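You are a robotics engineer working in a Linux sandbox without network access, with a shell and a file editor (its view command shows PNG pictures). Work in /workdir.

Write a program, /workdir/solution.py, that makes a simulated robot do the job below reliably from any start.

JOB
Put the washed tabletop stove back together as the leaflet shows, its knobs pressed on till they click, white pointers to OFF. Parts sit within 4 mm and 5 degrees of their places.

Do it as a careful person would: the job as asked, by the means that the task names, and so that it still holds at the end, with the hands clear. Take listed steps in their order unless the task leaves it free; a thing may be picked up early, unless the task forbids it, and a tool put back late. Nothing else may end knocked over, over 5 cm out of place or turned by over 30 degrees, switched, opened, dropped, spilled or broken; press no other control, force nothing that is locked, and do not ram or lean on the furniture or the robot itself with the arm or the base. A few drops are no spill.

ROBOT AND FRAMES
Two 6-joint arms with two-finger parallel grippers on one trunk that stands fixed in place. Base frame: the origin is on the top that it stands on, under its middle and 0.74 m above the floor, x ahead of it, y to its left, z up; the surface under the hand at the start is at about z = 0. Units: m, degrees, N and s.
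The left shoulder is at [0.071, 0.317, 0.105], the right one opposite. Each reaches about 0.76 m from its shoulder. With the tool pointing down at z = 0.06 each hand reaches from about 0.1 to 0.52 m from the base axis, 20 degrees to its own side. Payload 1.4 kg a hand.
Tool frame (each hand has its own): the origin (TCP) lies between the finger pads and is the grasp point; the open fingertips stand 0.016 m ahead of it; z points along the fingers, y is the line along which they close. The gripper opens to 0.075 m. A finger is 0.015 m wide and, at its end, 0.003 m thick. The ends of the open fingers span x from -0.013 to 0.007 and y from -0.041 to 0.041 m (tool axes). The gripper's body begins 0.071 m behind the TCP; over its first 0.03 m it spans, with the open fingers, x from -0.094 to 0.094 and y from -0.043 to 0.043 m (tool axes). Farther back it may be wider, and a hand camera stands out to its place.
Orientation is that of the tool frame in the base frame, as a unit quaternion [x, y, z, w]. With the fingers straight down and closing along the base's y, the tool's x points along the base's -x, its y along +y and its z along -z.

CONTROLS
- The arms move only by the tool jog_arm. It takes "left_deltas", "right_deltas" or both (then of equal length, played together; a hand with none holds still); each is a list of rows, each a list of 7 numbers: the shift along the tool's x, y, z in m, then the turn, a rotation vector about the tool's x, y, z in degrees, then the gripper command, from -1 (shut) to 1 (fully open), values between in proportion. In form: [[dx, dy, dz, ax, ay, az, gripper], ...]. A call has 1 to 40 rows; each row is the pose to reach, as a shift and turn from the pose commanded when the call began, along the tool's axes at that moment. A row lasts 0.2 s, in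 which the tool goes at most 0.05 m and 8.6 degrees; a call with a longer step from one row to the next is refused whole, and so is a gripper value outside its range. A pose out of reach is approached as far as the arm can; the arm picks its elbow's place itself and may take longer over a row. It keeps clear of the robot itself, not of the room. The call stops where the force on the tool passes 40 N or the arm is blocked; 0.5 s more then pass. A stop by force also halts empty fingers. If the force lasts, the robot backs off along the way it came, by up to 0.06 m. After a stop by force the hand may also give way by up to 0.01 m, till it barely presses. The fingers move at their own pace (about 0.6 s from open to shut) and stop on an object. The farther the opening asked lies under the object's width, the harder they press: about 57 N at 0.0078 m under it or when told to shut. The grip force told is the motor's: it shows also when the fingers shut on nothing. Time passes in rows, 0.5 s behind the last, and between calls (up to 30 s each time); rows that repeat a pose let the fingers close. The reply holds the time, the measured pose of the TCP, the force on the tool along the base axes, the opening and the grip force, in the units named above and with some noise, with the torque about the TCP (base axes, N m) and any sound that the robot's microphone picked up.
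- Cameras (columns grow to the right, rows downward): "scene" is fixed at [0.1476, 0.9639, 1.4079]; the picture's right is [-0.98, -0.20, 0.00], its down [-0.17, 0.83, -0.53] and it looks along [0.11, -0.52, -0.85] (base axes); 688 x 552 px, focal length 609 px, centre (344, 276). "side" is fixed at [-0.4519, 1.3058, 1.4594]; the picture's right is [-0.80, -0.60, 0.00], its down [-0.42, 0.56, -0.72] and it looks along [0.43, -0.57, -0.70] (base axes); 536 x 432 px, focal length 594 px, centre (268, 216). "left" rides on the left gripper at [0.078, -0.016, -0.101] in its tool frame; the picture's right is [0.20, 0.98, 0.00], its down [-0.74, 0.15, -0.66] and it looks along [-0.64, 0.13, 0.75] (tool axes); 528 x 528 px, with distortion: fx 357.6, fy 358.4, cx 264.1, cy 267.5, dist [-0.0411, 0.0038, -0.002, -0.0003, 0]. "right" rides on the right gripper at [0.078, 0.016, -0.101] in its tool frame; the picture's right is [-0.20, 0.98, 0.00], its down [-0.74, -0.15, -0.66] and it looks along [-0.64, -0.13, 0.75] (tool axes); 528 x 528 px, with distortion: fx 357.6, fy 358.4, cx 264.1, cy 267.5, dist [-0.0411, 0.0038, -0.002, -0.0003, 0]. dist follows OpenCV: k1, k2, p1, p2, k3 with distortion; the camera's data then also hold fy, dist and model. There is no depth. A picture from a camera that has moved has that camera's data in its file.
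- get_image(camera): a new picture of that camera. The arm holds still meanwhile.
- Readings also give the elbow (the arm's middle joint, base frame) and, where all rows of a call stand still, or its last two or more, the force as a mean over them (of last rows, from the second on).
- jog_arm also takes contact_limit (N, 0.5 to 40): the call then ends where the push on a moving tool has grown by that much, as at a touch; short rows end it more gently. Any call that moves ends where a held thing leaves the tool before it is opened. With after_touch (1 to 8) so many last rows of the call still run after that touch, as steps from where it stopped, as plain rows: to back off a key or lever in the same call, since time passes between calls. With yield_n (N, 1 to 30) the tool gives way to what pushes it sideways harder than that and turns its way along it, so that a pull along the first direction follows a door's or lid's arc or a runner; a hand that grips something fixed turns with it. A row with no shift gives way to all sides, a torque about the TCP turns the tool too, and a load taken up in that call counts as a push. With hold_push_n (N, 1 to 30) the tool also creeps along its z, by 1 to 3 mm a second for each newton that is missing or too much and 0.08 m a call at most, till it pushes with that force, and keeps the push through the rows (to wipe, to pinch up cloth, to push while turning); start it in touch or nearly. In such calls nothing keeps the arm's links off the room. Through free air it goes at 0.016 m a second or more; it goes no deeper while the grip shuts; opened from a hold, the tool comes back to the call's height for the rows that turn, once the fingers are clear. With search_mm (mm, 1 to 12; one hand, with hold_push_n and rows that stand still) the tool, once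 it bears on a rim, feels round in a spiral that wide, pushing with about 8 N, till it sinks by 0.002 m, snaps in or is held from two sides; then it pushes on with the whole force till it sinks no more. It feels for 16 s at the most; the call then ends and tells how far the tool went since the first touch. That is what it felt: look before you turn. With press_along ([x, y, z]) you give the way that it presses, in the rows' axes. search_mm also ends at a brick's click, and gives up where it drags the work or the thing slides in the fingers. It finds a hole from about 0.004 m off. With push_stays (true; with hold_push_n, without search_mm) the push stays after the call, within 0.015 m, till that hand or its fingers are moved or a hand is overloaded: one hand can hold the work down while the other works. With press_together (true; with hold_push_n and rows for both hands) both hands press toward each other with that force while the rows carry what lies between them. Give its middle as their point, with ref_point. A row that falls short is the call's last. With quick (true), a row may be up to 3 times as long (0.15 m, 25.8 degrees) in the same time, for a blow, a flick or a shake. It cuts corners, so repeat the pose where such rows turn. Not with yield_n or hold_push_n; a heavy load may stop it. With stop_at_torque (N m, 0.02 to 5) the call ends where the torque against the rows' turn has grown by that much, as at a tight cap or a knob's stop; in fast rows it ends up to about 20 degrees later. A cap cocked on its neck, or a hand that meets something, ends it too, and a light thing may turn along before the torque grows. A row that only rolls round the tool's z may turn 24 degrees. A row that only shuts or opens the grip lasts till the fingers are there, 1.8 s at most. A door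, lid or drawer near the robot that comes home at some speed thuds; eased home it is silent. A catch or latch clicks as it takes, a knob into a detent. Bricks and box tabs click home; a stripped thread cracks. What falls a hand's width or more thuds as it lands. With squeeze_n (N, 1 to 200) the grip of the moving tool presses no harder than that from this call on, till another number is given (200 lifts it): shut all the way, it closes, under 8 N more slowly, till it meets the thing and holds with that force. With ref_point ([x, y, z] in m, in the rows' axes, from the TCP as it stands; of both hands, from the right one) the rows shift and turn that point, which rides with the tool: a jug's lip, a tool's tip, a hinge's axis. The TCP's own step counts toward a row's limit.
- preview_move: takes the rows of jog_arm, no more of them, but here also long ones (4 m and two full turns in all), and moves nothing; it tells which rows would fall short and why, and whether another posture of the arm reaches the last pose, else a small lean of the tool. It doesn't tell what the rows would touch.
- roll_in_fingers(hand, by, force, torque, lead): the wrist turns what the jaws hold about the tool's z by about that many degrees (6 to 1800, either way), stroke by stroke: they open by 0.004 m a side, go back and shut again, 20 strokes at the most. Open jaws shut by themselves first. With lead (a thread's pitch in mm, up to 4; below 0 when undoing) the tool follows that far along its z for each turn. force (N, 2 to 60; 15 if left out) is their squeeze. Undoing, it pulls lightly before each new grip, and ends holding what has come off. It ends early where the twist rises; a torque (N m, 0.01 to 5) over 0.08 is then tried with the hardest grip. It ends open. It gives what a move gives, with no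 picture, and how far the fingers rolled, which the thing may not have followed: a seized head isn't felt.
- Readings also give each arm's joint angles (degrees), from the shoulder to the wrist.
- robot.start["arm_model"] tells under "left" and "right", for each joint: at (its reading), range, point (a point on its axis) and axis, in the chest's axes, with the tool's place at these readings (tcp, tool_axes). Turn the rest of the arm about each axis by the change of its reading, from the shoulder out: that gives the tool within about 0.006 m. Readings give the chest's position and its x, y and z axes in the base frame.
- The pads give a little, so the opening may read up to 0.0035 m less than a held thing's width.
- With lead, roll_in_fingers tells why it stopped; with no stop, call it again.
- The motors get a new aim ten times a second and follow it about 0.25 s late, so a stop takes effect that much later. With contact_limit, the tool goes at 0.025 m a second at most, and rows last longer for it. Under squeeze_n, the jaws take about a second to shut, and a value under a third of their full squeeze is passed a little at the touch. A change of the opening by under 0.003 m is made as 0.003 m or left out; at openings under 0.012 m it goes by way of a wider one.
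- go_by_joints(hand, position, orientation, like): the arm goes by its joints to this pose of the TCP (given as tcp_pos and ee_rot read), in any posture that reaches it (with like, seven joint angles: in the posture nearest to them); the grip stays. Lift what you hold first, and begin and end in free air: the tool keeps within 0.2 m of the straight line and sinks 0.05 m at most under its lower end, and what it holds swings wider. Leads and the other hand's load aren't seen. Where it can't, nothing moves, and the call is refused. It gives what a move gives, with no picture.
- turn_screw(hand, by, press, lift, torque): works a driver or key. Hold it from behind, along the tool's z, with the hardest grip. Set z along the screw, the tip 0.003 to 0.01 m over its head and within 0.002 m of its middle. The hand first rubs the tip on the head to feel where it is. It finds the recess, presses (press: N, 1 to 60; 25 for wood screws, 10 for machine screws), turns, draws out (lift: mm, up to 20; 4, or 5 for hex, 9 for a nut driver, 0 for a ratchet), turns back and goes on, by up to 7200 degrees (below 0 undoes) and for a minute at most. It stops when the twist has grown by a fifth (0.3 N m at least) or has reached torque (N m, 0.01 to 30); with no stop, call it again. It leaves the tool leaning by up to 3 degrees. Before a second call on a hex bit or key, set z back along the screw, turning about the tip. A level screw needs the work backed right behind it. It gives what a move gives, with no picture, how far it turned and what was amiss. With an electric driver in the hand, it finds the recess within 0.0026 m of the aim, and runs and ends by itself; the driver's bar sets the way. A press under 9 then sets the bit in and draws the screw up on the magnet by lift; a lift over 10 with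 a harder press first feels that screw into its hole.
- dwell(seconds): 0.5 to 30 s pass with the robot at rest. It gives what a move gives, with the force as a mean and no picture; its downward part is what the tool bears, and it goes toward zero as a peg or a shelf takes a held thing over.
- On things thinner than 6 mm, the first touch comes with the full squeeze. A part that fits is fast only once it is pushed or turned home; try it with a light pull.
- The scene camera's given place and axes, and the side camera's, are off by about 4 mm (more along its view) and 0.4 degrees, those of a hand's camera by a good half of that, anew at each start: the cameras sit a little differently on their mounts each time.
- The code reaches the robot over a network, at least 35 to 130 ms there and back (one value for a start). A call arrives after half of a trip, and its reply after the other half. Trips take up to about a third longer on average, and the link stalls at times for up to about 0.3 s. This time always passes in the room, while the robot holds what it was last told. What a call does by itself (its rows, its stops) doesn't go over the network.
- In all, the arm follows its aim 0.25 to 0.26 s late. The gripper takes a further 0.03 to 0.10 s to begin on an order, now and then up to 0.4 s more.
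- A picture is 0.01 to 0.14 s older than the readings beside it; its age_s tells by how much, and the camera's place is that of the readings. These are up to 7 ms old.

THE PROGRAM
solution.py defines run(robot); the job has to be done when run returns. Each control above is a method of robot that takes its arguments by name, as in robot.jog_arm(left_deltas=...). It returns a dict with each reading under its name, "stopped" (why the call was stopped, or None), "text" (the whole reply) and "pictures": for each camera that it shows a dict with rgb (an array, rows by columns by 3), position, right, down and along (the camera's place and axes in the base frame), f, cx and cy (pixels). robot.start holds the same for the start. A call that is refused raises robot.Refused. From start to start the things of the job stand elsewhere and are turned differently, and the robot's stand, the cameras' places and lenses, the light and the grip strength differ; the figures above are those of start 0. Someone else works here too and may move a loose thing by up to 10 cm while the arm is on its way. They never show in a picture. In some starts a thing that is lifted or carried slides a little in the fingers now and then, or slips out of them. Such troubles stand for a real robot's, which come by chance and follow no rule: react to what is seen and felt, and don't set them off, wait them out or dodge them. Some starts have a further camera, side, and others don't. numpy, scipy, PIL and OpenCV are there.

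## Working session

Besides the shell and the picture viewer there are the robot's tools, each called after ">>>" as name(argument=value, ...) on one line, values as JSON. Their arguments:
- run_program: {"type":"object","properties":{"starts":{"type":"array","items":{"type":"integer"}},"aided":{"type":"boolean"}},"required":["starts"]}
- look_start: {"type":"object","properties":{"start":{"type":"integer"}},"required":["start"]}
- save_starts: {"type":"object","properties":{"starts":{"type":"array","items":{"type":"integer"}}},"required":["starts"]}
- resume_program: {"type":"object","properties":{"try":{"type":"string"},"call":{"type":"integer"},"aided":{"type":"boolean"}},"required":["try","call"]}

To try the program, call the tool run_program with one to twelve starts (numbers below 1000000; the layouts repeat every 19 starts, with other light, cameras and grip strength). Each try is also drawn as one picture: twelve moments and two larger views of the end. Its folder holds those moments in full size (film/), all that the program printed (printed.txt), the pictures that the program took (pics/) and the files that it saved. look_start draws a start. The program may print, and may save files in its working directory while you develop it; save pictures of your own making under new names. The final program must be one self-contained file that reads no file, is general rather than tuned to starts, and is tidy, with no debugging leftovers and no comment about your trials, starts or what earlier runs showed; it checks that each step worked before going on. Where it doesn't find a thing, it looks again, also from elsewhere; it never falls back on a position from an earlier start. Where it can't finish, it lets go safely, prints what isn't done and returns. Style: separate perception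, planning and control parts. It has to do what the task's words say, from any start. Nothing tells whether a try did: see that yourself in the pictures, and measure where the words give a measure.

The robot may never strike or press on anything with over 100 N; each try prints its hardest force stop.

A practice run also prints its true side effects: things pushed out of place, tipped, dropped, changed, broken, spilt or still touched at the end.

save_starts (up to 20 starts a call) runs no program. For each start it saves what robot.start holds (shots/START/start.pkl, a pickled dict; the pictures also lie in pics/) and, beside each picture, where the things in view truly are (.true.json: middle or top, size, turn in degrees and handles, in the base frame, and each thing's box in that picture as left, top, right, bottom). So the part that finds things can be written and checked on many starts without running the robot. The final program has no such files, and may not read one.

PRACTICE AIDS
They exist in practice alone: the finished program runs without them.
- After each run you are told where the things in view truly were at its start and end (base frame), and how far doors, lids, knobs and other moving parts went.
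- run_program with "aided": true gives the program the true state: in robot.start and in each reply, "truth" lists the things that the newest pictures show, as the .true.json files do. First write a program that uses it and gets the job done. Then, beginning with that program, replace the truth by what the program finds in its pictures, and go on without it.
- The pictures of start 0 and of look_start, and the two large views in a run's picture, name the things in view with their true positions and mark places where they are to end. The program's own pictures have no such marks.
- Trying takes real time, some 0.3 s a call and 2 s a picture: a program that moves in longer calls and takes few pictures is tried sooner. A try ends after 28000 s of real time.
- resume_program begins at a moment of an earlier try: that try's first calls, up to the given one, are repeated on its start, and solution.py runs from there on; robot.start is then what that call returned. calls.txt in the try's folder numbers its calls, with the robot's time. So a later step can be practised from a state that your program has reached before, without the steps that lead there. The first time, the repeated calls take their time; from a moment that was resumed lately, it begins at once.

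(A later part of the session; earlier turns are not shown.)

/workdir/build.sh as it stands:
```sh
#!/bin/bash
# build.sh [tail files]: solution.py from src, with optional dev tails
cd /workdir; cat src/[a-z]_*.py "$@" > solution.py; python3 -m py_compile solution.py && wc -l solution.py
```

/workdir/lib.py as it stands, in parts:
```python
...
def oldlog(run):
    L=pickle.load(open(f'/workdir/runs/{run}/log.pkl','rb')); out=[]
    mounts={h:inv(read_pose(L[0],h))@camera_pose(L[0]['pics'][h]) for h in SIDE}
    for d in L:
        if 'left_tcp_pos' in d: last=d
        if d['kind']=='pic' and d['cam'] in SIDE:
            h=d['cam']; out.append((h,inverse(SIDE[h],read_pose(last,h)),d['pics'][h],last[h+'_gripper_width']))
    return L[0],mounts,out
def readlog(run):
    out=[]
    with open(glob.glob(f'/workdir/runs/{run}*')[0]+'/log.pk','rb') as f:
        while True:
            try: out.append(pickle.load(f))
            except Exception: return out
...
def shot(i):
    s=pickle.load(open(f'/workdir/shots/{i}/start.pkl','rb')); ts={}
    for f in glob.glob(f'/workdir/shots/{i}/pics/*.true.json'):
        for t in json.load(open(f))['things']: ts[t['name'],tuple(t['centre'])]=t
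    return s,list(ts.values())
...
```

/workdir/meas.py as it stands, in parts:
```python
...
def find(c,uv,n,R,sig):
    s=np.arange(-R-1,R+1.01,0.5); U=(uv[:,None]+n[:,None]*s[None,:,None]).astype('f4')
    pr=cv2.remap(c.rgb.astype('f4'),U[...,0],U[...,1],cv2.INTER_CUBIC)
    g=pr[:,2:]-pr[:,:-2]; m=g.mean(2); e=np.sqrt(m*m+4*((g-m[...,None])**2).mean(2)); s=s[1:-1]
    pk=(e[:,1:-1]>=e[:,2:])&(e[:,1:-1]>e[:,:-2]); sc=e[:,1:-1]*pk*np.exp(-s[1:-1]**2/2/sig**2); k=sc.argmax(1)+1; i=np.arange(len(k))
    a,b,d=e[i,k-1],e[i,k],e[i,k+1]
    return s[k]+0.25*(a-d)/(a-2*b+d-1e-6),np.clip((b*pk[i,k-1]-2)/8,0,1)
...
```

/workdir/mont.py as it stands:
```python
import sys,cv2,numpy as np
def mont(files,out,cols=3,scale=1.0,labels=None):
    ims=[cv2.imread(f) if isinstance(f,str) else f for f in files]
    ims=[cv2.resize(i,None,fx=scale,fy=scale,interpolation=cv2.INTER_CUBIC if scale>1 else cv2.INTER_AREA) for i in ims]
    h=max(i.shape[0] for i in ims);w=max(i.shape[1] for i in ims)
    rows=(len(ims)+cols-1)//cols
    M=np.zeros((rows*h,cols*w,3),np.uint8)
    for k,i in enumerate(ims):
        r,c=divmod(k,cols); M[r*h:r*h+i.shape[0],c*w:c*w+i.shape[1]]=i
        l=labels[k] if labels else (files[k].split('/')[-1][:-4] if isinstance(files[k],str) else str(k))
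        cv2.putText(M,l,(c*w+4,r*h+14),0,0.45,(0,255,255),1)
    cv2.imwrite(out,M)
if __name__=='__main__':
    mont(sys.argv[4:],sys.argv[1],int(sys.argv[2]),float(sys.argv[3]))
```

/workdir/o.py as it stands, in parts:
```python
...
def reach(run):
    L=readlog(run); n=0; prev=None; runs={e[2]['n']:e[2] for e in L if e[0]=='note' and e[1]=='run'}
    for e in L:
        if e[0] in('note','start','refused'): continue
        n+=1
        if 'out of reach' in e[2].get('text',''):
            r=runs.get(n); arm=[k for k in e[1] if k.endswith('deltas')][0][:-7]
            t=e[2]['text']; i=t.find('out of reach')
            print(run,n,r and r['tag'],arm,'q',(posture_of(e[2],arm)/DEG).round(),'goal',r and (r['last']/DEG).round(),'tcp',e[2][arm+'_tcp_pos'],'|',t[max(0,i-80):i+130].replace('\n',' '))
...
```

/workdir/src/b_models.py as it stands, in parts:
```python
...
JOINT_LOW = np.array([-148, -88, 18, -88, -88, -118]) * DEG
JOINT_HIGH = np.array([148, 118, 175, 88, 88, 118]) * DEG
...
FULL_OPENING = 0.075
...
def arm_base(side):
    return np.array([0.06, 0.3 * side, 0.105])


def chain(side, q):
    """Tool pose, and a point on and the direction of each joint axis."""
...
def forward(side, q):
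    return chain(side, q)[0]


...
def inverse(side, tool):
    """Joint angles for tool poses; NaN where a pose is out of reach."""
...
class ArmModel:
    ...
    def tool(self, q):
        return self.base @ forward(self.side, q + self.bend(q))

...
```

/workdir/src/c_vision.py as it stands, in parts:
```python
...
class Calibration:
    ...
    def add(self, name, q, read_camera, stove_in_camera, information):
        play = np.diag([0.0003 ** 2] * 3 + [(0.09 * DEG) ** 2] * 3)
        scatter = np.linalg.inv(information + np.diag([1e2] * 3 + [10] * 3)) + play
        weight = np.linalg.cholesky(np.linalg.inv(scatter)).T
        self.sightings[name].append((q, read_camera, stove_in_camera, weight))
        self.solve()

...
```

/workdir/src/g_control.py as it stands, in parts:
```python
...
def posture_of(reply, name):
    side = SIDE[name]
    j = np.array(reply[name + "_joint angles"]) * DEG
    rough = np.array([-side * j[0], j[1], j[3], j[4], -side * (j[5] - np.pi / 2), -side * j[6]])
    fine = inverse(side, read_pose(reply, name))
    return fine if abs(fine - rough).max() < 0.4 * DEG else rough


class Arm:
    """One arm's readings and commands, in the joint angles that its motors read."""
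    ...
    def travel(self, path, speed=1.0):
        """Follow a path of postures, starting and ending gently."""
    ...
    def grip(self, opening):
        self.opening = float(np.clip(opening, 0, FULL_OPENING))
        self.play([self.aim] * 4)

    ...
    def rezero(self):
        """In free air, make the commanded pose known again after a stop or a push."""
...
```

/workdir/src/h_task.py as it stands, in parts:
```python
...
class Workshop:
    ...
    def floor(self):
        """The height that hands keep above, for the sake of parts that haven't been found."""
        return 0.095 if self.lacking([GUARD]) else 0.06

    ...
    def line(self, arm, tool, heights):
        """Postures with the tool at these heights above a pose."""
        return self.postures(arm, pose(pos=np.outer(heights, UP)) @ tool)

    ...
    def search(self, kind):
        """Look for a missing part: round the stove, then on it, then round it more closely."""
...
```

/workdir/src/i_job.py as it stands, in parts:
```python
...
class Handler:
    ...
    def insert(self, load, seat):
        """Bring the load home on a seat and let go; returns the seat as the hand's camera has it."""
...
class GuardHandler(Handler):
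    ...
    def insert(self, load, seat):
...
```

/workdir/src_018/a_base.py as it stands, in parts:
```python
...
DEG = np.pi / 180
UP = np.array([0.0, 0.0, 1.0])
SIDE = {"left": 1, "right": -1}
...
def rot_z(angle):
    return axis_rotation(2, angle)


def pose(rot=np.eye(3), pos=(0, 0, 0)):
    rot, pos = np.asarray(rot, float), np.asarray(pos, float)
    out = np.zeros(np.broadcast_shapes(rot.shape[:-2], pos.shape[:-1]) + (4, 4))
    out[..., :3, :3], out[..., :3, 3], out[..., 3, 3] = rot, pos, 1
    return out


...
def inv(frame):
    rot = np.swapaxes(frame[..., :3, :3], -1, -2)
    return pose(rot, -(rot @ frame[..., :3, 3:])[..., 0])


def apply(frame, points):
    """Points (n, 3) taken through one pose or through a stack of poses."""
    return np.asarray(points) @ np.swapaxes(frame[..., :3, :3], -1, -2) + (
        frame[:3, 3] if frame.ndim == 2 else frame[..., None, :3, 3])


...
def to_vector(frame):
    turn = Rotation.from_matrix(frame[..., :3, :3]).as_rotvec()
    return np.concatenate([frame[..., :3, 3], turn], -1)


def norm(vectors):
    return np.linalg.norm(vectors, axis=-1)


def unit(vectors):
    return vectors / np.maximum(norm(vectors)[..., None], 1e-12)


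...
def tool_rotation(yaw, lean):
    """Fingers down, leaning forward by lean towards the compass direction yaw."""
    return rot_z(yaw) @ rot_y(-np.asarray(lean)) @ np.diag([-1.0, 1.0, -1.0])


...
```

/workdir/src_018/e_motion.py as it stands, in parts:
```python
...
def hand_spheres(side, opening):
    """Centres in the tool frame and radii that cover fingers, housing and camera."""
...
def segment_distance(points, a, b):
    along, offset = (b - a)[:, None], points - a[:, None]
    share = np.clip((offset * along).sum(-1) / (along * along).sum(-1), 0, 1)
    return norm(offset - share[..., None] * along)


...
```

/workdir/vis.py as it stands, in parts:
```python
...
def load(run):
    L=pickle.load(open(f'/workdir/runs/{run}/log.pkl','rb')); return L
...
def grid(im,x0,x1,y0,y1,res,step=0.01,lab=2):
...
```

```bash
cd /workdir; export OMP_NUM_THREADS=1; cat > o2.py <<'E'
from lib import *
import glob,os
rows=[]
for run in sorted(os.path.basename(p) for p in glob.glob('runs/0[12][0-9]_*')):
    if not os.path.exists('runs/%s/log.pk'%run): continue
    if run[:3] in('017','018','019'): continue
    try: L=readlog(run)
    except Exception as e: continue
    n=0
    for e in L:
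        if e[0] in('note','start','refused'): continue
        n+=1
        if e[0]!='jog_arm': continue
        arm=[k for k in e[1] if k.endswith('deltas')][0][:-7]; t=e[2].get('text','')
        i=t.find('out of reach'); why=t[i:i+200].split(': ')[2].split(';')[0] if i>=0 else ''
        rows.append((run,n,arm,posture_of(e[2],arm),e[2][arm+'_gripper_width'],why))
pickle.dump(rows,open('o2.pkl','wb'))
import collections; print(collections.Counter(r[5] for r in rows))
E
time python3 o2.py; python3 - <<'E'
import sys; sys.path.insert(0,'/workdir')
from lib import *
s,_=shot(0); print(s['arm_model']['left'])
E
```

```text
Counter({'': 15204, "the arm would meet the robot's body": 32, "the arm can't take that pose from this posture": 8, 'the arm would meet the other arm': 5, 'joint 4 at its end (1 is at the shoulder)': 1})
{'at': [-55.98, 23.3, 0.0, 80.3, 75.71, 90.46, -55.68], 'range': [[-148.0, 173.0], [-88.0, 118.0], [0.0, 0.0], [2.0, 175.0], [-88.0, 88.0], [2.0, 178.0], [-118.0, 118.0]], 'point': [[0.06, 0.3, -0.0409], [0.0712, 0.3166, 0.0], [0.0712, 0.3166, 0.0], [0.1296, 0.4031, 0.2425], [0.2707, 0.6122, 0.2432], [0.2933, 0.6457, 0.1697], [0.2712, 0.6135, 0.1339]], 'axis': [[0.0, 0.0, -1.0], [-0.8289, 0.5594, 0.0], [0.0, 0.0, 0.0], [-0.8289, 0.5594, 0.0], [-0.8289, 0.5594, 0.0], [0.5594, 0.8288, 0.0119], [0.0, -0.0144, 0.9999]], 'slides': [False, False, False, False, False, False, False], 'tcp': [0.2272, 0.6151, 0.0029], 'tool_axes': [[-1.0, -0.0054, -0.0001], [-0.0054, 0.9999, 0.0144], [0.0, 0.0144, -0.9999]]}
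real	0m7.893s
user	0m5.235s
sys	0m1.682s
```

View /workdir/runs/020_start147/film.png

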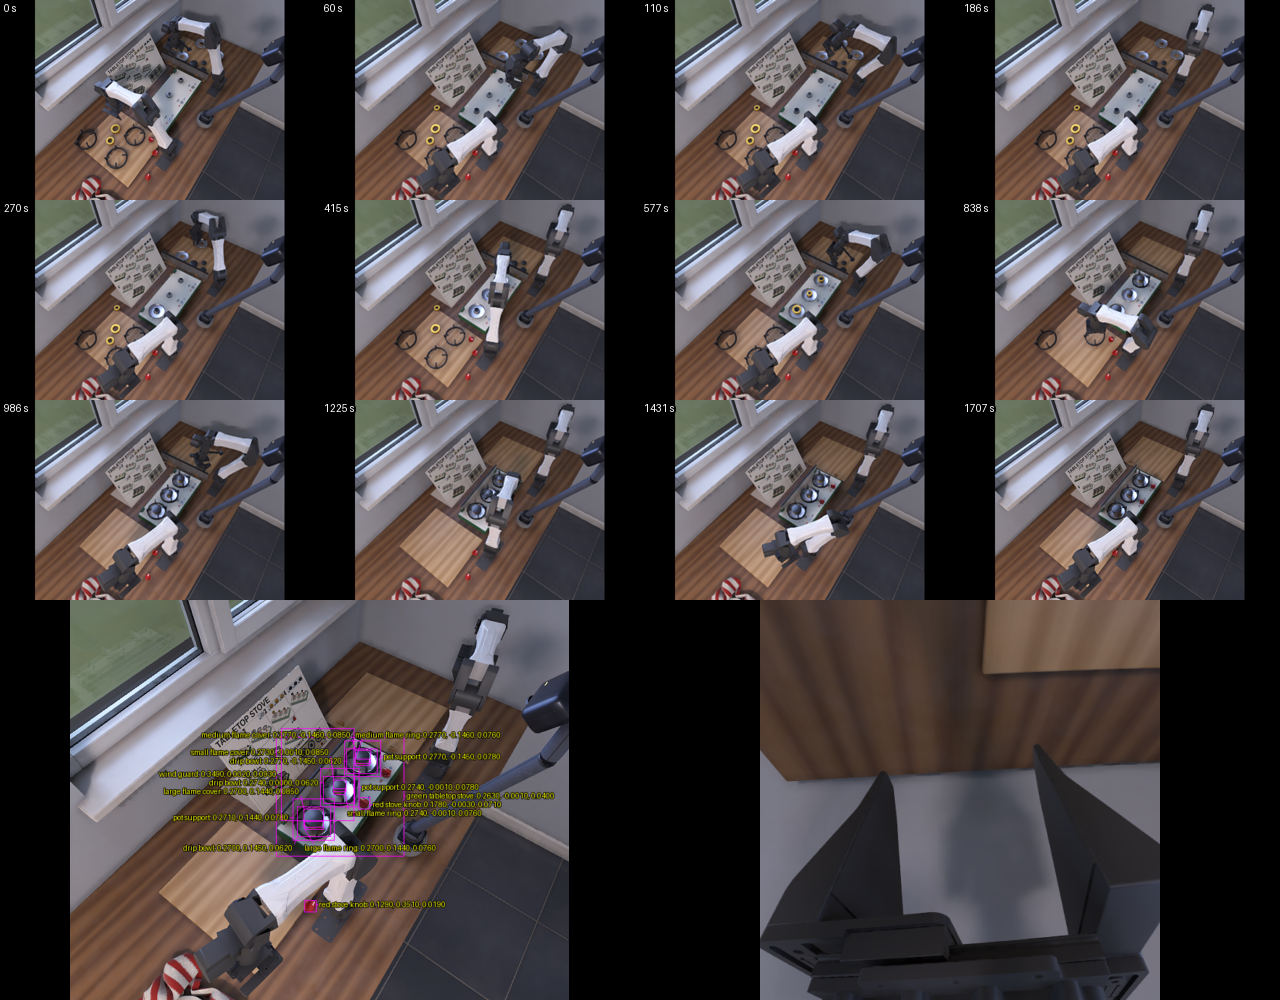

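```bash
cd /workdir; export OMP_NUM_THREADS=1; cat > o3.py <<'E'
from lib import *
rows=pickle.load(open('o2.pkl','rb'))
def feats(arm,q,w):
    side=SIDE[arm]; pts,rad=hand_spheres(side,round(max(w,0),3)); tool,j,ax=chain(side,q); P=apply(tool,pts); b=arm_base(side)
    own=segment_distance(P[None],j[None,1],j[None,2])[0]-rad
    col=segment_distance(P[None],(b*[1,1,0])[None],b[None])[0]-rad
    sh=norm(P-j[1])-rad
    loc=(apply(tool,pts[-8:]).mean(0)-b)@rot_z(q[0])
    return own.min(),own.argmin(),col.min(),col.argmin(),sh.min(),loc
bad=[r for r in rows if 'body' in r[5]]; seen=set()
for r in bad:
    key=tuple((r[3]/DEG/2).round())
    if key in seen: continue
    seen.add(key); f=feats(*r[2:5]); print(r[0],r[1],r[2],(r[3]/DEG).round(),'own %.0f (%d) col %.0f (%d) sh %.0f'%(f[0]*1e3,f[1],f[2]*1e3,f[3],f[4]*1e3),(f[5]*1e3).round())
ok=[(feats(*r[2:5]),r) for r in rows if not r[5] and r[3][2]>120*DEG]
for key in (0,2):
  print(); seen=set(); k=0
  for f,r in sorted(ok,key=lambda x:x[0][key]):
    kk=tuple((r[3]/DEG/8).round())
    if kk in seen: continue
    seen.add(kk); k+=1
    print(r[0],r[1],r[2],(r[3]/DEG).round(),'own %.0f (%d) col %.0f (%d) sh %.0f'%(f[0]*1e3,f[1],f[2]*1e3,f[3],f[4]*1e3),(f[5]*1e3).round())
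    if k>11: break
print(len(hand_spheres(1,0.075)[0]))
E
python3 o3.py
```

```text
020_start136 840 left [-56. -26. 137.  75.  -9.  47.] own 43 (159) col 61 (159) sh 43 [51. 84. 95.]
020_start136 844 left [-22. -33. 135.  76.  -7. -54.] own 45 (69) col 63 (69) sh 45 [ 77. -97.  80.]
020_start136 848 left [-62. -28. 140.  75. -13.  65.] own 43 (167) col 60 (167) sh 43 [ 68. 111.  96.]
020_start136 852 left [-28. -34. 135.  76. -11. -58.] own 45 (59) col 62 (69) sh 45 [ 83. -95.  75.]
020_start139 580 left [ 57. -28. 136.  71.  -7. -44.] own 55 (69) col 73 (79) sh 55 [ 75. -87.  68.]
020_start139 611 left [ 57. -27. 136.  71.  -6. -43.] own 56 (69) col 74 (79) sh 56 [ 76. -86.  69.]
020_start139 624 left [ 59. -31. 132.  84.  -1. -36.] own 50 (49) col 68 (49) sh 50 [ 37. -82. 110.]
020_start139 632 left [ 54. -32. 129.  82.  -3. -43.] own 50 (19) col 69 (29) sh 50 [ 55. -88. 113.]
020_start147 569 left [ 45. -22. 136.  77.  -0. -16.] own 39 (196) col 64 (9) sh 49 [ 33. -47.  89.]
020_start147 574 left [ 60. -24. 136.  77.   2. -15.] own 42 (196) col 67 (9) sh 51 [ 33. -48.  93.]
020_start147 586 left [ 54. -27. 136.  78.  -1. -21.] own 47 (48) col 64 (9) sh 47 [ 32. -57.  92.]
020_start147 598 left [ 59. -25. 136.  78.   2. -15.] own 41 (196) col 66 (8) sh 50 [ 30. -48.  93.]
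020_start147 605 left [ 19. -22. 139.  76. -15. -32.] own 46 (196) col 67 (58) sh 50 [ 41. -57.  60.]
020_start147 610 left [ 54. -25. 135.  78.  -2. -23.] own 48 (48) col 64 (9) sh 48 [ 37. -59.  91.]
020_start147 617 left [  8. -17. 140.  77. -19. -31.] own 37 (196) col 60 (196) sh 53 [ 41. -50.  54.]
020_start147 625 left [ 49. -12. 134.  79.   2. -12.] own 37 (196) col 59 (9) sh 50 [ 51. -43.  96.]

020_start139 631 left [ 58. -31. 129.  87.  -1. -36.] own 29 (9) col 49 (9) sh 29 [ 36. -81. 124.]
020_start147 622 left [ 50. -12. 135.  79.   1. -11.] own 34 (196) col 61 (8) sh 53 [ 48. -40.  93.]
020_start147 568 left [ 47. -23. 136.  77.  -1. -14.] own 34 (196) col 68 (8) sh 52 [ 32. -43.  87.]
020_start147 608 left [ 50. -33. 135.  76.  -2. -14.] own 37 (196) col 74 (196) sh 63 [ 22. -42.  88.]
020_start147 618 left [  8. -17. 140.  77. -19. -31.] own 37 (196) col 60 (196) sh 57 [ 40. -50.  54.]
020_start147 563 left [ 51. -35. 135.  77.  -2. -14.] own 37 (196) col 78 (196) sh 60 [ 16. -42.  93.]
020_start147 626 left [ 49. -12. 134.  79.   2. -12.] own 37 (196) col 59 (8) sh 51 [ 51. -42.  96.]
020_start147 614 left [  8. -19. 137.  81. -20. -31.] own 38 (196) col 69 (98) sh 62 [ 39. -49.  71.]
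020_start147 634 left [ -2. -27. 139.  81. -24. -37.] own 38 (196) col 61 (196) sh 60 [ 30. -51.  59.]
020_start147 616 left [  7. -18. 137.  81. -20. -31.] own 39 (196) col 67 (98) sh 56 [ 40. -50.  71.]
020_start139 629 left [ 59. -31. 132.  84.  -1. -36.] own 41 (29) col 61 (29) sh 41 [ 36. -81. 111.]
020_start147 478 left [  1. -28. 131.  67.  -4. -10.] own 46 (197) col 78 (196) sh 68 [ 58. -32.  83.]

020_start139 631 left [ 58. -31. 129.  87.  -1. -36.] own 29 (9) col 49 (9) sh 29 [ 36. -81. 124.]
020_start147 626 left [ 49. -12. 134.  79.   2. -12.] own 37 (196) col 59 (8) sh 51 [ 51. -42.  96.]
020_start147 624 left [ 50. -12. 135.  79.   1. -12.] own 34 (196) col 59 (8) sh 51 [ 48. -40.  93.]
020_start147 618 left [  8. -17. 140.  77. -19. -31.] own 37 (196) col 60 (196) sh 57 [ 40. -50.  54.]
020_start139 629 left [ 59. -31. 132.  84.  -1. -36.] own 41 (29) col 61 (29) sh 41 [ 36. -81. 111.]
020_start147 634 left [ -2. -27. 139.  81. -24. -37.] own 38 (196) col 61 (196) sh 60 [ 30. -51.  59.]
020_start147 570 left [ 45. -22. 137.  77.  -0. -16.] own 38 (196) col 63 (8) sh 50 [ 33. -47.  88.]
016_start63 158 right [-52. -16. 139.  52. -11.  10.] own 48 (193) col 66 (193) sh 54 [82. 46. 34.]
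020_start147 616 left [  7. -18. 137.  81. -20. -31.] own 39 (196) col 67 (98) sh 56 [ 40. -50.  71.]
020_start136 863 left [-23. -30. 150.  55.  -5. -35.] own 51 (89) col 68 (89) sh 51 [ 53. -75.   9.]
020_start147 606 left [ 19. -22. 139.  76. -15. -32.] own 46 (196) col 68 (58) sh 52 [ 41. -57.  60.]
015_start57 344 right [  2. -15. 138.  46.  -2.   2.] own 49 (193) col 68 (193) sh 49 [101.  23.  19.]
200
```

```bash
cd /workdir; cat > probe.py <<'E'


def run(robot):
    import pickle
    arm = Arm(robot, "left"); arm.rezero(); out = []
    arm.travel(np.linspace(arm.q, np.array([30, -5, 110, 75, 0, 0]) * DEG, 20))
    base = arm_base(1) * [1, 1, 0]
    for opening in (0.033, 0.075):
        arm.grip(opening)
        for az in range(-75, 121, 15):
            for z in (0.02, 0.04, 0.06, 0.08, 0.11) if opening < 0.05 else (0.03, 0.08, 0.13):
                for lean, twist in ((0, 0), (-15, 0), (0, 60), (0, -60)) if az % 45 == 0 else ((-10, 0),):
                    d = np.array([np.cos(az * DEG), np.sin(az * DEG), 0])
                    rot = tool_rotation(az * DEG, lean * DEG) @ rot_z(twist * DEG)
                    lead = [pose(tool_rotation(a * DEG, 0), base + 0.2 * np.array([np.cos(a * DEG), np.sin(a * DEG), 0]) + 0.1 * UP) for a in np.linspace(30, az, 4)[1:]]
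                    poses = np.array(lead + [pose(rot, base + r * d + z * UP) for r in np.linspace(0.16, 0.052, 37)])
                    steps = to_vector(inv(arm.aim) @ poses) * ([1] * 3 + [1 / DEG] * 3)
                    rows = np.c_[steps, np.full(len(steps), 2 * opening / FULL_OPENING - 1)]
                    try:
                        text = robot.preview_move(left_deltas=rows.tolist())["text"]
                    except robot.Refused as e:
                        text = "REFUSED " + str(e)
                    out.append((opening, az, z, lean, twist, poses, text))
    pickle.dump(out, open("probe.pkl", "wb"))
    print(len(out)); print(out[3][-1][:900])
E
./build.sh probe.py
```

```text
2581 solution.py
```

>>> run_program(starts=[0], aided=true)

```text
start 0: the program ran to its end; ended at 31 s after 212 calls; force stops 0; side effects: none; picture: runs/021_start0/film.png
truly, at the start (base frame, m): green tabletop stove middle [0.32, 0.1, 0.04], turned -90.0 degrees; drip bowl middle [0.554, -0.3, 0.017], turned -91.0 degrees; large flame ring middle [0.47, 0.488, 0.019], turned -89.0 degrees; large flame cover middle [0.341, -0.281, 0.017], turned -92.0 degrees; pot support middle [0.342, 0.61, 0.033], turned -89.0 degrees; drip bowl middle [0.439, -0.482, 0.017], turned 80.0 degrees; small flame ring middle [0.559, 0.394, 0.019], turned 81.0 degrees; small flame cover middle [0.316, -0.391, 0.017], turned 162.0 degrees; pot support middle [0.346, 0.45, 0.033], turned -89.0 degrees; drip bowl middle [0.203, -0.478, 0.017], turned 87.0 degrees; medium flame ring middle [0.488, 0.378, 0.019], turned 156.0 degrees; medium flame cover middle [0.257, -0.288, 0.017], turned 9.0 degrees; pot support middle [0.536, 0.667, 0.031], turned -87.0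 degrees; wind guard middle [0.388, -0.198, 0.048], turned -2.0 degrees; red stove knob middle [0.22, 0.461, 0.023], turned 124.0 degrees; red stove knob middle [0.147, 0.467, 0.013], turned -36.0 degrees
truly, at the end (base frame, m): green tabletop stove middle [0.32, 0.1, 0.04], turned -90.0 degrees; drip bowl middle [0.554, -0.3, 0.017], turned -91.0 degrees; large flame ring middle [0.47, 0.488, 0.019], turned -89.0 degrees; large flame cover middle [0.341, -0.281, 0.017], turned -92.0 degrees; pot support middle [0.342, 0.61, 0.033], turned -89.0 degrees; drip bowl middle [0.439, -0.482, 0.017], turned 80.0 degrees; small flame ring middle [0.559, 0.394, 0.019], turned 81.0 degrees; small flame cover middle [0.316, -0.391, 0.017], turned 162.0 degrees; pot support middle [0.346, 0.45, 0.033], turned -89.0 degrees; drip bowl middle [0.203, -0.478, 0.017], turned 87.0 degrees; medium flame ring middle [0.488, 0.378, 0.019], turned 156.0 degrees; medium flame cover middle [0.257, -0.288, 0.017], turned 9.0 degrees; pot support middle [0.536, 0.667, 0.031], turned -87.0 degrees; wind guard middle [0.388, -0.198, 0.048], turned -2.0 degrees; red stove knob middle [0.22, 0.461, 0.023], turned 124.0 degrees; red stove knob middle [0.147, 0.467, 0.013], turned -36.0 degrees
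208
left hand would fall short: row 24, 25, 26, 27, 28, 29, 30, 31, 32, 33, 34, 35, 36, 37, 38, 39, 40 (row 24: the arm would meet the robot's body; short by 0.005 m and 0.0 degrees; no clear posture reaches the last pose from here)
```

```bash
cd /workdir; export OMP_NUM_THREADS=1; cat > o4.py <<'E'
from lib import *
import re
P=pickle.load(open('runs/021_start0/probe.pkl','rb')); B=[]; tab={}
for op,az,z,lean,tw,poses,text in P:
    m=re.search(r'\(row (\d+): ([^;]*); short by ([\d.]+)',text)
    if not m: tab[op,lean,tw,z,az]='ok ' if 'REF' not in text else 'ref'; continue
    k=int(m[1])-1; r=norm((poses[k][:3,3]-arm_base(1))[:2])+float(m[3])
    tab[op,lean,tw,z,az]='%3.0f%s'%(r*1e3,' ' if 'body' in m[2] else '*')
    if 'body' in m[2] and k>3:
        T=poses[k].copy(); T[:3,3]+=unit((poses[k][:3,3]-arm_base(1))*[1,1,0])*float(m[3]); B.append((op,az,z,lean,tw,T))
pickle.dump(B,open('o4.pkl','wb'))
for key in sorted({k[:4] for k in tab}):
    print(key,' '.join('%d:%s'%(k[4],v) for k,v in sorted(tab.items()) if k[:4]==key))
E
python3 o4.py
```

```text
(0.033, -15, 0, 0.02) -45:133  0:134  45:133  90:133 
(0.033, -15, 0, 0.04) -45:124  0:124  45:125  90:125 
(0.033, -15, 0, 0.06) -45:110  0:110  45:111  90:120 
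(0.033, -15, 0, 0.08) -45:100  0:100  45:100  90:101 
(0.033, -15, 0, 0.11) -45: 79  0: 79  45: 80  90: 80 
(0.033, -10, 0, 0.02) -75:143  -60:143  -30:143  -15:143  15:143  30:143  60:143  75:142  105:143  120:143 
(0.033, -10, 0, 0.04) -75:136  -60:136  -30:135  -15:136  15:136  30:136  60:136  75:136  105:136  120:136 
(0.033, -10, 0, 0.06) -75:122  -60:121  -30:121  -15:121  15:122  30:122  60:121  75:122  105:122  120:122 
(0.033, -10, 0, 0.08) -75:105  -60:106  -30:106  -15:106  15:107  30:107  60:106  75:107  105:107  120:107 
(0.033, -10, 0, 0.11) -75: 83  -60: 84  -30: 83  -15: 83  15: 84  30: 84  60: 84  75: 84  105: 84  120: 83 
(0.033, 0, -60, 0.02) -45:104  0:105  45:109  90:143 
(0.033, 0, -60, 0.04) -45:105  0:106  45:107  90:137 
(0.033, 0, -60, 0.06) -45:104  0:105  45:105  90:133 
(0.033, 0, -60, 0.08) -45: 98  0: 99  45: 99  90:100 
(0.033, 0, -60, 0.11) -45: 91  0: 91  45: 91  90: 91 
(0.033, 0, 0, 0.02) -45:164  0:165  45:167  90:167 
(0.033, 0, 0, 0.04) -45:157  0:157  45:158  90:158 
(0.033, 0, 0, 0.06) -45:147  0:146  45:147  90:146 
(0.033, 0, 0, 0.08) -45:126  0:125  45:126  90:125 
(0.033, 0, 0, 0.11) -45: 94  0: 95  45: 95  90: 96 
(0.033, 0, 60, 0.02) -45:111  0:103  45:103  90:142 
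(0.033, 0, 60, 0.04) -45:107  0:107  45:107  90:137 
(0.033, 0, 60, 0.06) -45:104  0:105  45:105  90:133 
(0.033, 0, 60, 0.08) -45: 97  0: 98  45: 98  90: 98 
(0.033, 0, 60, 0.11) -45: 90  0: 89  45: 89  90: 89 
(0.075, -15, 0, 0.03) -45:130  0:130  45:130  90:130 
(0.075, -15, 0, 0.08) -45:100  0:100  45:100  90:101 
(0.075, -15, 0, 0.13) -45:119* 0:116* 45:116* 90:119*
(0.075, -10, 0, 0.03) -75:140  -60:140  -30:140  -15:141  15:141  30:141  60:141  75:140  105:141  120:141 
(0.075, -10, 0, 0.08) -75:105  -60:106  -30:106  -15:106  15:107  30:107  60:106  75:107  105:107  120:107 
(0.075, -10, 0, 0.13) -75: 92* -60: 90* -30: 92* -15: 92* 15: 92* 30: 92* 60: 92* 75: 92* 105: 92* 120: 92*
(0.075, 0, -60, 0.03) -45:120  0:120  45:130  90:154 
(0.075, 0, -60, 0.08) -45:114  0:114  45:114  90:114 
(0.075, 0, -60, 0.13) -45:104  0:105  45:104  90:105 
(0.075, 0, 0, 0.03) -45:160  0:161  45:161  90:161 
(0.075, 0, 0, 0.08) -45:126  0:125  45:126  90:125 
(0.075, 0, 0, 0.13) -45: 69* 0: 69* 45: 69* 90: 70*
(0.075, 0, 60, 0.03) -45:133  0:121  45:121  90:154 
(0.075, 0, 60, 0.08) -45:114  0:114  45:114  90:114 
(0.075, 0, 60, 0.13) -45:103  0:104  45:104  90:105 
```

```bash
cd /workdir; cat > probe.py <<'E'


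def run(robot):
    import pickle
    out = []; dice = np.random.default_rng(1)
    for name, count in (("left", 700), ("right", 150)):
      arm = Arm(robot, name); arm.rezero(); side = arm.side
      q0 = np.array([30 * side, -5, 110, 75, 0, 0]) * DEG
      arm.travel(np.linspace(arm.q, q0, 20))
      base = arm_base(side) * [1, 1, 0]
      for opening in (0.033, 0.075, 0.01):
        arm.grip(opening); done = 0
        while done < count * (0.6 if opening == 0.033 else 0.2):
            az = dice.uniform(-90, 110) * side; z = dice.choice([dice.uniform(0.005, 0.06), dice.uniform(0.005, 0.2)])
            d = np.array([np.cos(az * DEG), np.sin(az * DEG), 0])
            side_way = np.cross(UP, d)
            rot = Rotation.from_rotvec(side_way * dice.uniform(-10, 45) * DEG + d * dice.normal(0, 15) * DEG).as_matrix() @ tool_rotation(az * DEG, 0) @ rot_z(dice.uniform(-110, 110) * DEG)
            poses = np.array([pose(rot, base + r * d + z * UP) for r in np.linspace(0.19, 0.045, 34)])
            q = inverse(side, poses); good = np.minimum.accumulate(np.nan_to_num(np.minimum(q - JOINT_LOW, JOINT_HIGH - q).min(1), nan=-1)) > DEG
            if good.sum() < 20 or abs(np.diff(q[good], axis=0)).max() > 0.3:
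                continue
            poses = np.vstack([forward(side, np.linspace(q0, q[0], 7)[1:-1]), poses[good]])
            steps = to_vector(inv(arm.aim) @ poses) * ([1] * 3 + [1 / DEG] * 3)
            rows = np.c_[steps, np.full(len(steps), 2 * opening / FULL_OPENING - 1)]
            try:
                text = robot.preview_move(**{name + "_deltas": rows.tolist()})["text"]
            except robot.Refused as e:
                text = "REFUSED " + str(e)
            out.append((name, opening, poses, text)); done += 1
    pickle.dump(out, open("probe.pkl", "wb"))
    print(len(out))
E
./build.sh probe.py
```

```text
2587 solution.py
```

>>> run_program(starts=[0], aided=true)

```text
start 0: the program ran to its end; ended at 117 s after 860 calls; force stops 0; side effects: none; picture: runs/022_start0/film.png
truly, at the start (base frame, m): green tabletop stove middle [0.32, 0.1, 0.04], turned -90.0 degrees; drip bowl middle [0.554, -0.3, 0.017], turned -91.0 degrees; large flame ring middle [0.47, 0.488, 0.019], turned -89.0 degrees; large flame cover middle [0.341, -0.281, 0.017], turned -92.0 degrees; pot support middle [0.342, 0.61, 0.033], turned -89.0 degrees; drip bowl middle [0.439, -0.482, 0.017], turned 80.0 degrees; small flame ring middle [0.559, 0.394, 0.019], turned 81.0 degrees; small flame cover middle [0.316, -0.391, 0.017], turned 162.0 degrees; pot support middle [0.346, 0.45, 0.033], turned -89.0 degrees; drip bowl middle [0.203, -0.478, 0.017], turned 87.0 degrees; medium flame ring middle [0.488, 0.378, 0.019], turned 156.0 degrees; medium flame cover middle [0.257, -0.288, 0.017], turned 9.0 degrees; pot support middle [0.536, 0.667, 0.031], turned -87.0 degrees; wind guard middle [0.388, -0.198, 0.048], turned -2.0 degrees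; red stove knob middle [0.22, 0.461, 0.023], turned 124.0 degrees; red stove knob middle [0.147, 0.467, 0.013], turned -36.0 degrees
truly, at the end (base frame, m): green tabletop stove middle [0.32, 0.1, 0.04], turned -90.0 degrees; drip bowl middle [0.554, -0.3, 0.017], turned -91.0 degrees; large flame ring middle [0.47, 0.488, 0.019], turned -89.0 degrees; large flame cover middle [0.341, -0.281, 0.017], turned -92.0 degrees; pot support middle [0.342, 0.61, 0.033], turned -89.0 degrees; drip bowl middle [0.439, -0.482, 0.017], turned 80.0 degrees; small flame ring middle [0.559, 0.394, 0.019], turned 81.0 degrees; small flame cover middle [0.316, -0.391, 0.017], turned 162.0 degrees; pot support middle [0.346, 0.45, 0.033], turned -89.0 degrees; drip bowl middle [0.203, -0.478, 0.017], turned 87.0 degrees; medium flame ring middle [0.488, 0.378, 0.019], turned 156.0 degrees; medium flame cover middle [0.257, -0.288, 0.017], turned 9.0 degrees; pot support middle [0.536, 0.667, 0.031], turned -87.0 degrees; wind guard middle [0.388, -0.198, 0.048], turned -2.0 degrees; red stove knob middle [0.22, 0.461, 0.023], turned 124.0 degrees; red stove knob middle [0.147, 0.467, 0.013], turned -36.0 degrees
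850
```

```bash
cd /workdir; export OMP_NUM_THREADS=1; cat > o5.py <<'E'
from lib import *
import re, collections
P=pickle.load(open('runs/022_start0/probe.pkl','rb')); B=[]; c=collections.Counter()
for name,op,poses,text in P:
    m=re.search(r'\(row (\d+): ([^;]*); short by ([\d.]+) m and ([\d.]+)',text)
    c[m[2] if m else text[:40]]+=1
    if m and 'body' in m[2] and int(m[1])>6:
        k=int(m[1])-1; T=poses[k].copy(); T[:3,3]+=unit((poses[k][:3,3]-arm_base(SIDE[name]))*[1,1,0])*float(m[3]); B.append((name,op,inverse(SIDE[name],T)))
for op,az,z,lean,tw,T in pickle.load(open('o4.pkl','rb')): B.append(('left',op,inverse(1,T)))
print(c,len(B)); pickle.dump(B,open('o5.pkl','wb'))
# nearest hand sphere to column / upper arm at the boundary
out=[]
for name,op,q in B:
    side=SIDE[name]; pts,rad=hand_spheres(side,op); tool,j,ax=chain(side,q); W=apply(tool,pts); b=arm_base(side)
    own=segment_distance(W[None],j[None,1],j[None,2])[0]-rad
    col=segment_distance(W[None],(b*[1,1,0])[None],b[None])[0]-rad
    out.append((own.min(),own.argmin(),col.min(),col.argmin(),*(W[col.argmin()]-b*[1,1,0]),tool[2,3],side,op))
out=np.array(out)
import matplotlib; matplotlib.use('Agg'); import matplotlib.pyplot as plt
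f,a=plt.subplots(1,3,figsize=(15,5)); cl=np.where(out[:,3]>=192,2,np.where(out[:,3]>=180,1,0))
a[0].scatter(out[:,0]*1e3,out[:,2]*1e3,c=cl,s=8,cmap='brg'); a[0].set_xlabel('own'); a[0].set_ylabel('col'); a[0].grid()
a[1].scatter(np.hypot(out[:,4],out[:,5])*1e3,out[:,6]*1e3,c=cl,s=8,cmap='brg'); a[1].grid()
a[2].scatter(out[:,4]*1e3,out[:,5]*1e3*out[:,8],c=out[:,6],s=8); a[2].axis('equal'); a[2].grid()
plt.savefig('v/a.png',dpi=80)
E
python3 o5.py
```

```text
Counter({"the arm would meet the robot's body": 800, 'joint 6 at its end (1 is at the shoulder)': 28, 'every row is in reach': 22}) 971Traceback (most recent call last):
  File "/workdir/o5.py", line 19, in <module>
    import matplotlib; matplotlib.use('Agg'); import matplotlib.pyplot as plt
    ^^^^^^^^^^^^^^^^^
ModuleNotFoundError: No module named 'matplotlib'
```

```bash
cd /workdir; export OMP_NUM_THREADS=1; cat >> lib.py <<'E'

def scatter(panels,path='v/a.png',size=480):
    ims=[]
    for x,y,c,title in panels:
        im=np.full((size,size,3),255,np.uint8); x,y=np.array(x,float),np.array(y,float)
        lo=np.floor(np.array([x.min(),y.min()])/10)*10; hi=np.ceil(np.array([x.max(),y.max()])/10)*10
        f=lambda a,b:(int(30+(a-lo[0])/(hi[0]-lo[0])*(size-40)),int(size-20-(b-lo[1])/(hi[1]-lo[1])*(size-40)))
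        st=10 if (hi-lo).max()<=120 else 20
        for g in np.arange(lo[0],hi[0]+1,st): cv2.line(im,f(g,lo[1]),f(g,hi[1]),(225,)*3); cv2.putText(im,'%d'%g,(f(g,0)[0]-8,size-6),0,0.3,(0,0,0))
        for g in np.arange(lo[1],hi[1]+1,st): cv2.line(im,f(lo[0],g),f(hi[0],g),(225,)*3); cv2.putText(im,'%d'%g,(2,f(0,g)[1]+3),0,0.3,(0,0,0))
        for a,b,k in zip(x,y,c): cv2.circle(im,f(a,b),2,[(255,0,0),(0,160,0),(0,0,255),(0,160,200),(200,0,200)][int(k)%5],-1)
        cv2.putText(im,title,(40,12),0,0.4,(0,0,0)); ims.append(im)
    cv2.imwrite(path,np.hstack(ims))
E
sed -i '/^import matplotlib/,$d' o5.py; cat >> o5.py <<'E'
cl=np.where(out[:,3]>=192,2,np.where(out[:,3]>=180,1,0))
scatter([(out[:,0]*1e3,out[:,2]*1e3,cl,'own/col blue finger green housing red camera'),(np.hypot(out[:,4],out[:,5])*1e3,out[:,6]*1e3,cl,'r/z'),(out[:,4]*1e3,out[:,5]*1e3*out[:,8],cl,'x/y')])
E
python3 o5.py
```

```text
Counter({"the arm would meet the robot's body": 800, 'joint 6 at its end (1 is at the shoulder)': 28, 'every row is in reach': 22}) 971
```

View /workdir/v/a.png

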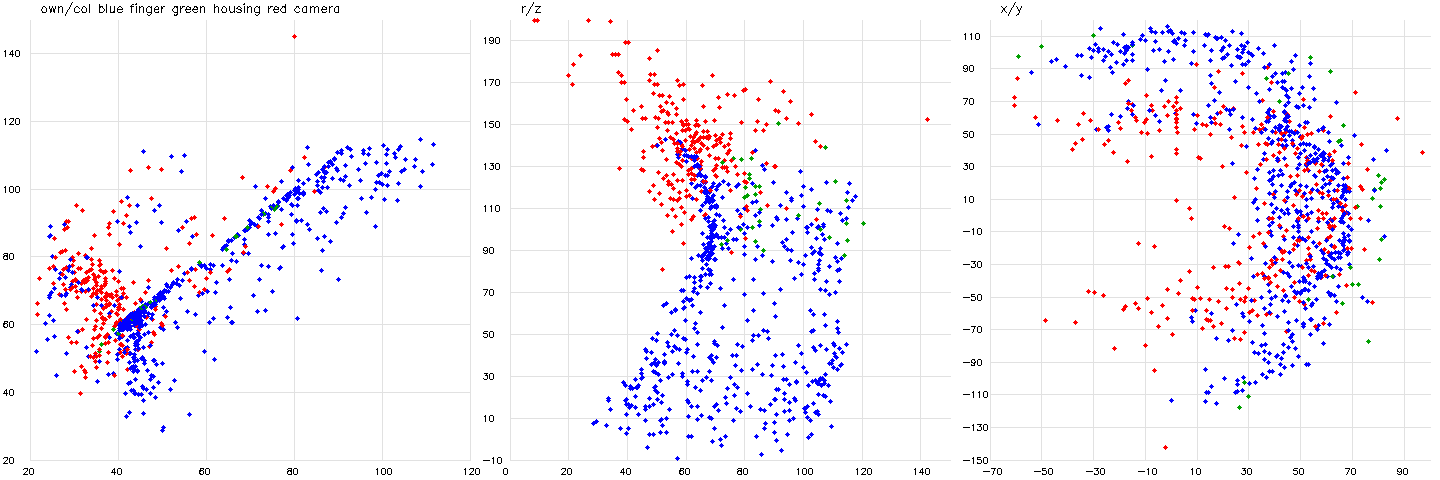

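```bash
cd /workdir; export OMP_NUM_THREADS=1; cat > o6.py <<'E'
from lib import *
from scipy.optimize import least_squares
B=pickle.load(open('o5.pkl','rb')); rows=pickle.load(open('o2.pkl','rb'))
B+=[(r[2],round(r[4],3),r[3]) for r in rows if 'body' in r[5]][::1]
W=[];OWN=[]
for name,op,q in B:
    side=SIDE[name]; pts,rad=hand_spheres(side,op); tool,j,ax=chain(side,q); w=apply(tool,pts); b=arm_base(side)
    OWN.append(segment_distance(w[None],j[None,1],j[None,2])[0]-rad); W.append(w-b*[1,1,0])
W=np.array(W);OWN=np.array(OWN); cam=np.arange(200)>=192
def parts(p):
    r2,rc,bx,by,bz,m=p
    own=(OWN-np.where(cam,rc,r2)).min(1)
    d=abs(W-[0,0,-1])-[bx,by,bz+1]; box=(norm(np.maximum(d,0))+np.minimum(d.max(-1),0)-rad).min(1)-m
    return own,box
for p0 in ([0.043,0.035,0.02,0.08,0.02,0.02],[0.043,0.035,0.03,0.1,0.06,0.01]):
  r=least_squares(lambda p:np.minimum(*parts(p)),p0,loss='soft_l1',f_scale=0.003); own,box=parts(r.x); e=np.minimum(own,box)*1e3
  print((r.x*1e3).round(1),np.percentile(e,[1,5,25,50,75,95,99]).round(1),(box<own).mean(),e[-32:].round())
scatter([(np.clip(own*1e3,-20,60),np.clip(box*1e3,-20,60),(OWN-np.where(cam,r.x[1],r.x[0])).argmin(1)>=192,'own/box')])
E
python3 o6.py
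```

```text
[44.3 33.4 15.3 84.6 47.3 22.6] [-13.1  -7.9  -2.9   0.1   2.9   6.7  10.3] 0.4107676969092722 [-2.  1. -1.  1.  1.  2.  5.  5.  6.  6.  6.  5.  5.  5.  5.  5.  5.  5.  5.  5.  5.  2. -5.  1.  1.  0. -3.  1.  1.  2.  0. -3.]
[44.3 33.4 15.7 85.1 47.6 22.1] [-13.   -7.9  -2.9   0.1   2.9   6.8  10.3] 0.4097706879361914 [-2.  1. -1.  1.  1.  2.  5.  5.  6.  6.  6.  5.  5.  5.  5.  5.  5.  5.  5.  5.  5.  2. -5.  1.  1.  0. -3.  1.  2.  2.  0. -3.]
```

View /workdir/v/a.png

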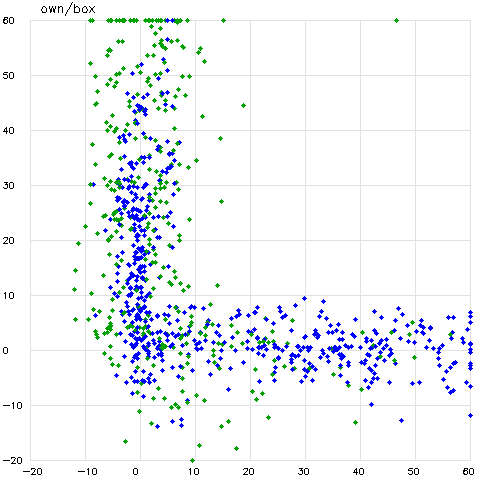

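```bash
cd /workdir; sed -n 150,184p src/b_models.py; awk '$1>=135 && $1<=212' runs/020_start134/dev.txt | cut -c1-170; grep -n "^def " lib.py
```

```text
def oval(centre, width, height):
    angle = np.linspace(0, 2 * np.pi, 25)
    return np.c_[centre + width * np.cos(angle), height * np.sin(angle)]


# The words round each stem: their place beside it, and their strokes in mm as one reads them.
WORDS = {
    "HI": ((0.0, 0.0312), [[(-5.45, -4.85), (-5.45, 4.85)], [(0.97, -4.85), (0.97, 4.85)],
                           [(-5.45, 0), (0.97, 0)], [(5.45, -4.85), (5.45, 4.85)]]),
    "LO": ((0.0, -0.0311), [[(-7.3, -4.85), (-7.3, 4), (-1.45, 4)], oval(3.7, 3.7, 4.1)]),
    "OFF": ((0.0279, 0.0002), [oval(-7.3, 3.3, 3.6), [(-0.97, 4.35), (-0.97, -3.5), (4.2, -3.5)],
                               [(-0.97, 0.2), (3.9, 0.2)], [(6.4, 0.2), (11.35, 0.2)],
                               [(6.4, 4.35), (6.4, -3.5), (11.65, -3.5)]]),
}
LETTERING = [(word, np.array([STEM_X + x, k * BURNER_PITCH + y, 0.0]))
             for k in (-1, 0, 1) for word, ((x, y), _) in WORDS.items()]

# The leaflet leans back somewhere behind the stove; the camera pole stands between the arms' feet.
LEAFLET = (Shape(boxes=[(0, 0, 170, -204, 204, -20, 350)]), pose(rot_y(20 * DEG), (0.135, 0, -PLATE_HEIGHT)))
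TRUNK = [(Shape([(0, 55, 0, 900)]), np.eye(4))] + [
    (Shape([(0, 40, -105, 0)], [(0, -37, 37, -100, 100, -105, -88)]), shift(*arm_base(side))) for side in (1, -1)]
# The arms keep to the table round the stove: beyond it are walls and the window sill.
BOUNDS = Shape(boxes=[(0, -900, 900, -1000, -745, -100, 900), (0, -900, 900, 850, 1000, -100, 900),
                      (0, 425, 900, -900, 900, -100, 900), (0, 375, 900, -900, 900, 160, 900)])
BOARD_HEIGHT = 0.01
TABLE_LEVEL = 0.007     # loose parts lie about this high: on a board, beside it or over its edge


def fixtures(stove):
    """Shapes and poses of the large things that stay where they are."""
    middle = shift(*stove[:3, 3])
    return [(CASING, stove), (LEAFLET[0], middle @ LEAFLET[1]), (BOUNDS, middle)] + TRUNK


138    rests 0.64 [-1.1 -0.9 -0.8  1.7 -2.1 -0.3]
143    under 0.82 [ 2.3 -2.7 -1.1  0.6  0.7 -0. ]
143  > medium flame ring 0 left stop cost 15.2 lean 45
149    reach [ 0.3 -0.5  0.1]
150    width 0.008
152 Setback: the fingers missed the medium flame ring
159    under 0.88 [ 1.4 -2.7  0.3 -0.1 -0.2  0. ]
159  > medium flame ring 0 left stop cost 19.6 lean 45
169    reach [0.  0.4 0.4]
170    width 0.008
172 Setback: the fingers missed the medium flame ring
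179    under 0.81 [ 0.6 -5.8 -1.3 -0.4 -0.6 -0. ]
179  > medium flame ring 0 left final cost 10.7 lean 33
187    reach [-1.8 -1.6 -1.6]
188    width 0.0083
190 Setback: the fingers missed the medium flame ring
193 Setback: no medium flame ring is within reach
199    under 0.88 [ 4.1  0.5 -2.2 -2.9 -0.1  0. ]
199  > medium flame ring 0 left stop cost 25.4 lean 58
205    reach [ 3.4 -2.   2.1]
206    width 0.008
208 Setback: the fingers missed the medium flame ring
211 Setback: no medium flame ring is within reach
5:def bgr(a): return np.ascontiguousarray(a[...,::-1]).astype('u1')
6:def overlay(v,items,ctr=None,half=70,z=3,gam=0.75,col=(0,255,0),step=0.002):
15:def read_pose(d,h): return pose(Rotation.from_quat(d[h+'_ee_rot']).as_matrix(),d[h+'_tcp_pos'])
16:def oldlog(run):
24:def readlog(run):
30:def decode(p): return {**p,'rgb':cv2.imdecode(p['rgb'],1)}
31:def truth_things(ts):
38:def shot(i):
43:def true_stove(ts):
45:def dataset(run):
58:def runviews(run):
66:def believed(v): return [Thing(KN[k],f,seat=s) for k,f,s in v.note['things']]
67:def showviews(spec,z=0.75,cols=4,out='v/a.png'):
75:def model_from(V,h):
83:def runviews(run):
92:def mkview(t):
95:def scatter(panels,path='v/a.png',size=480):
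```

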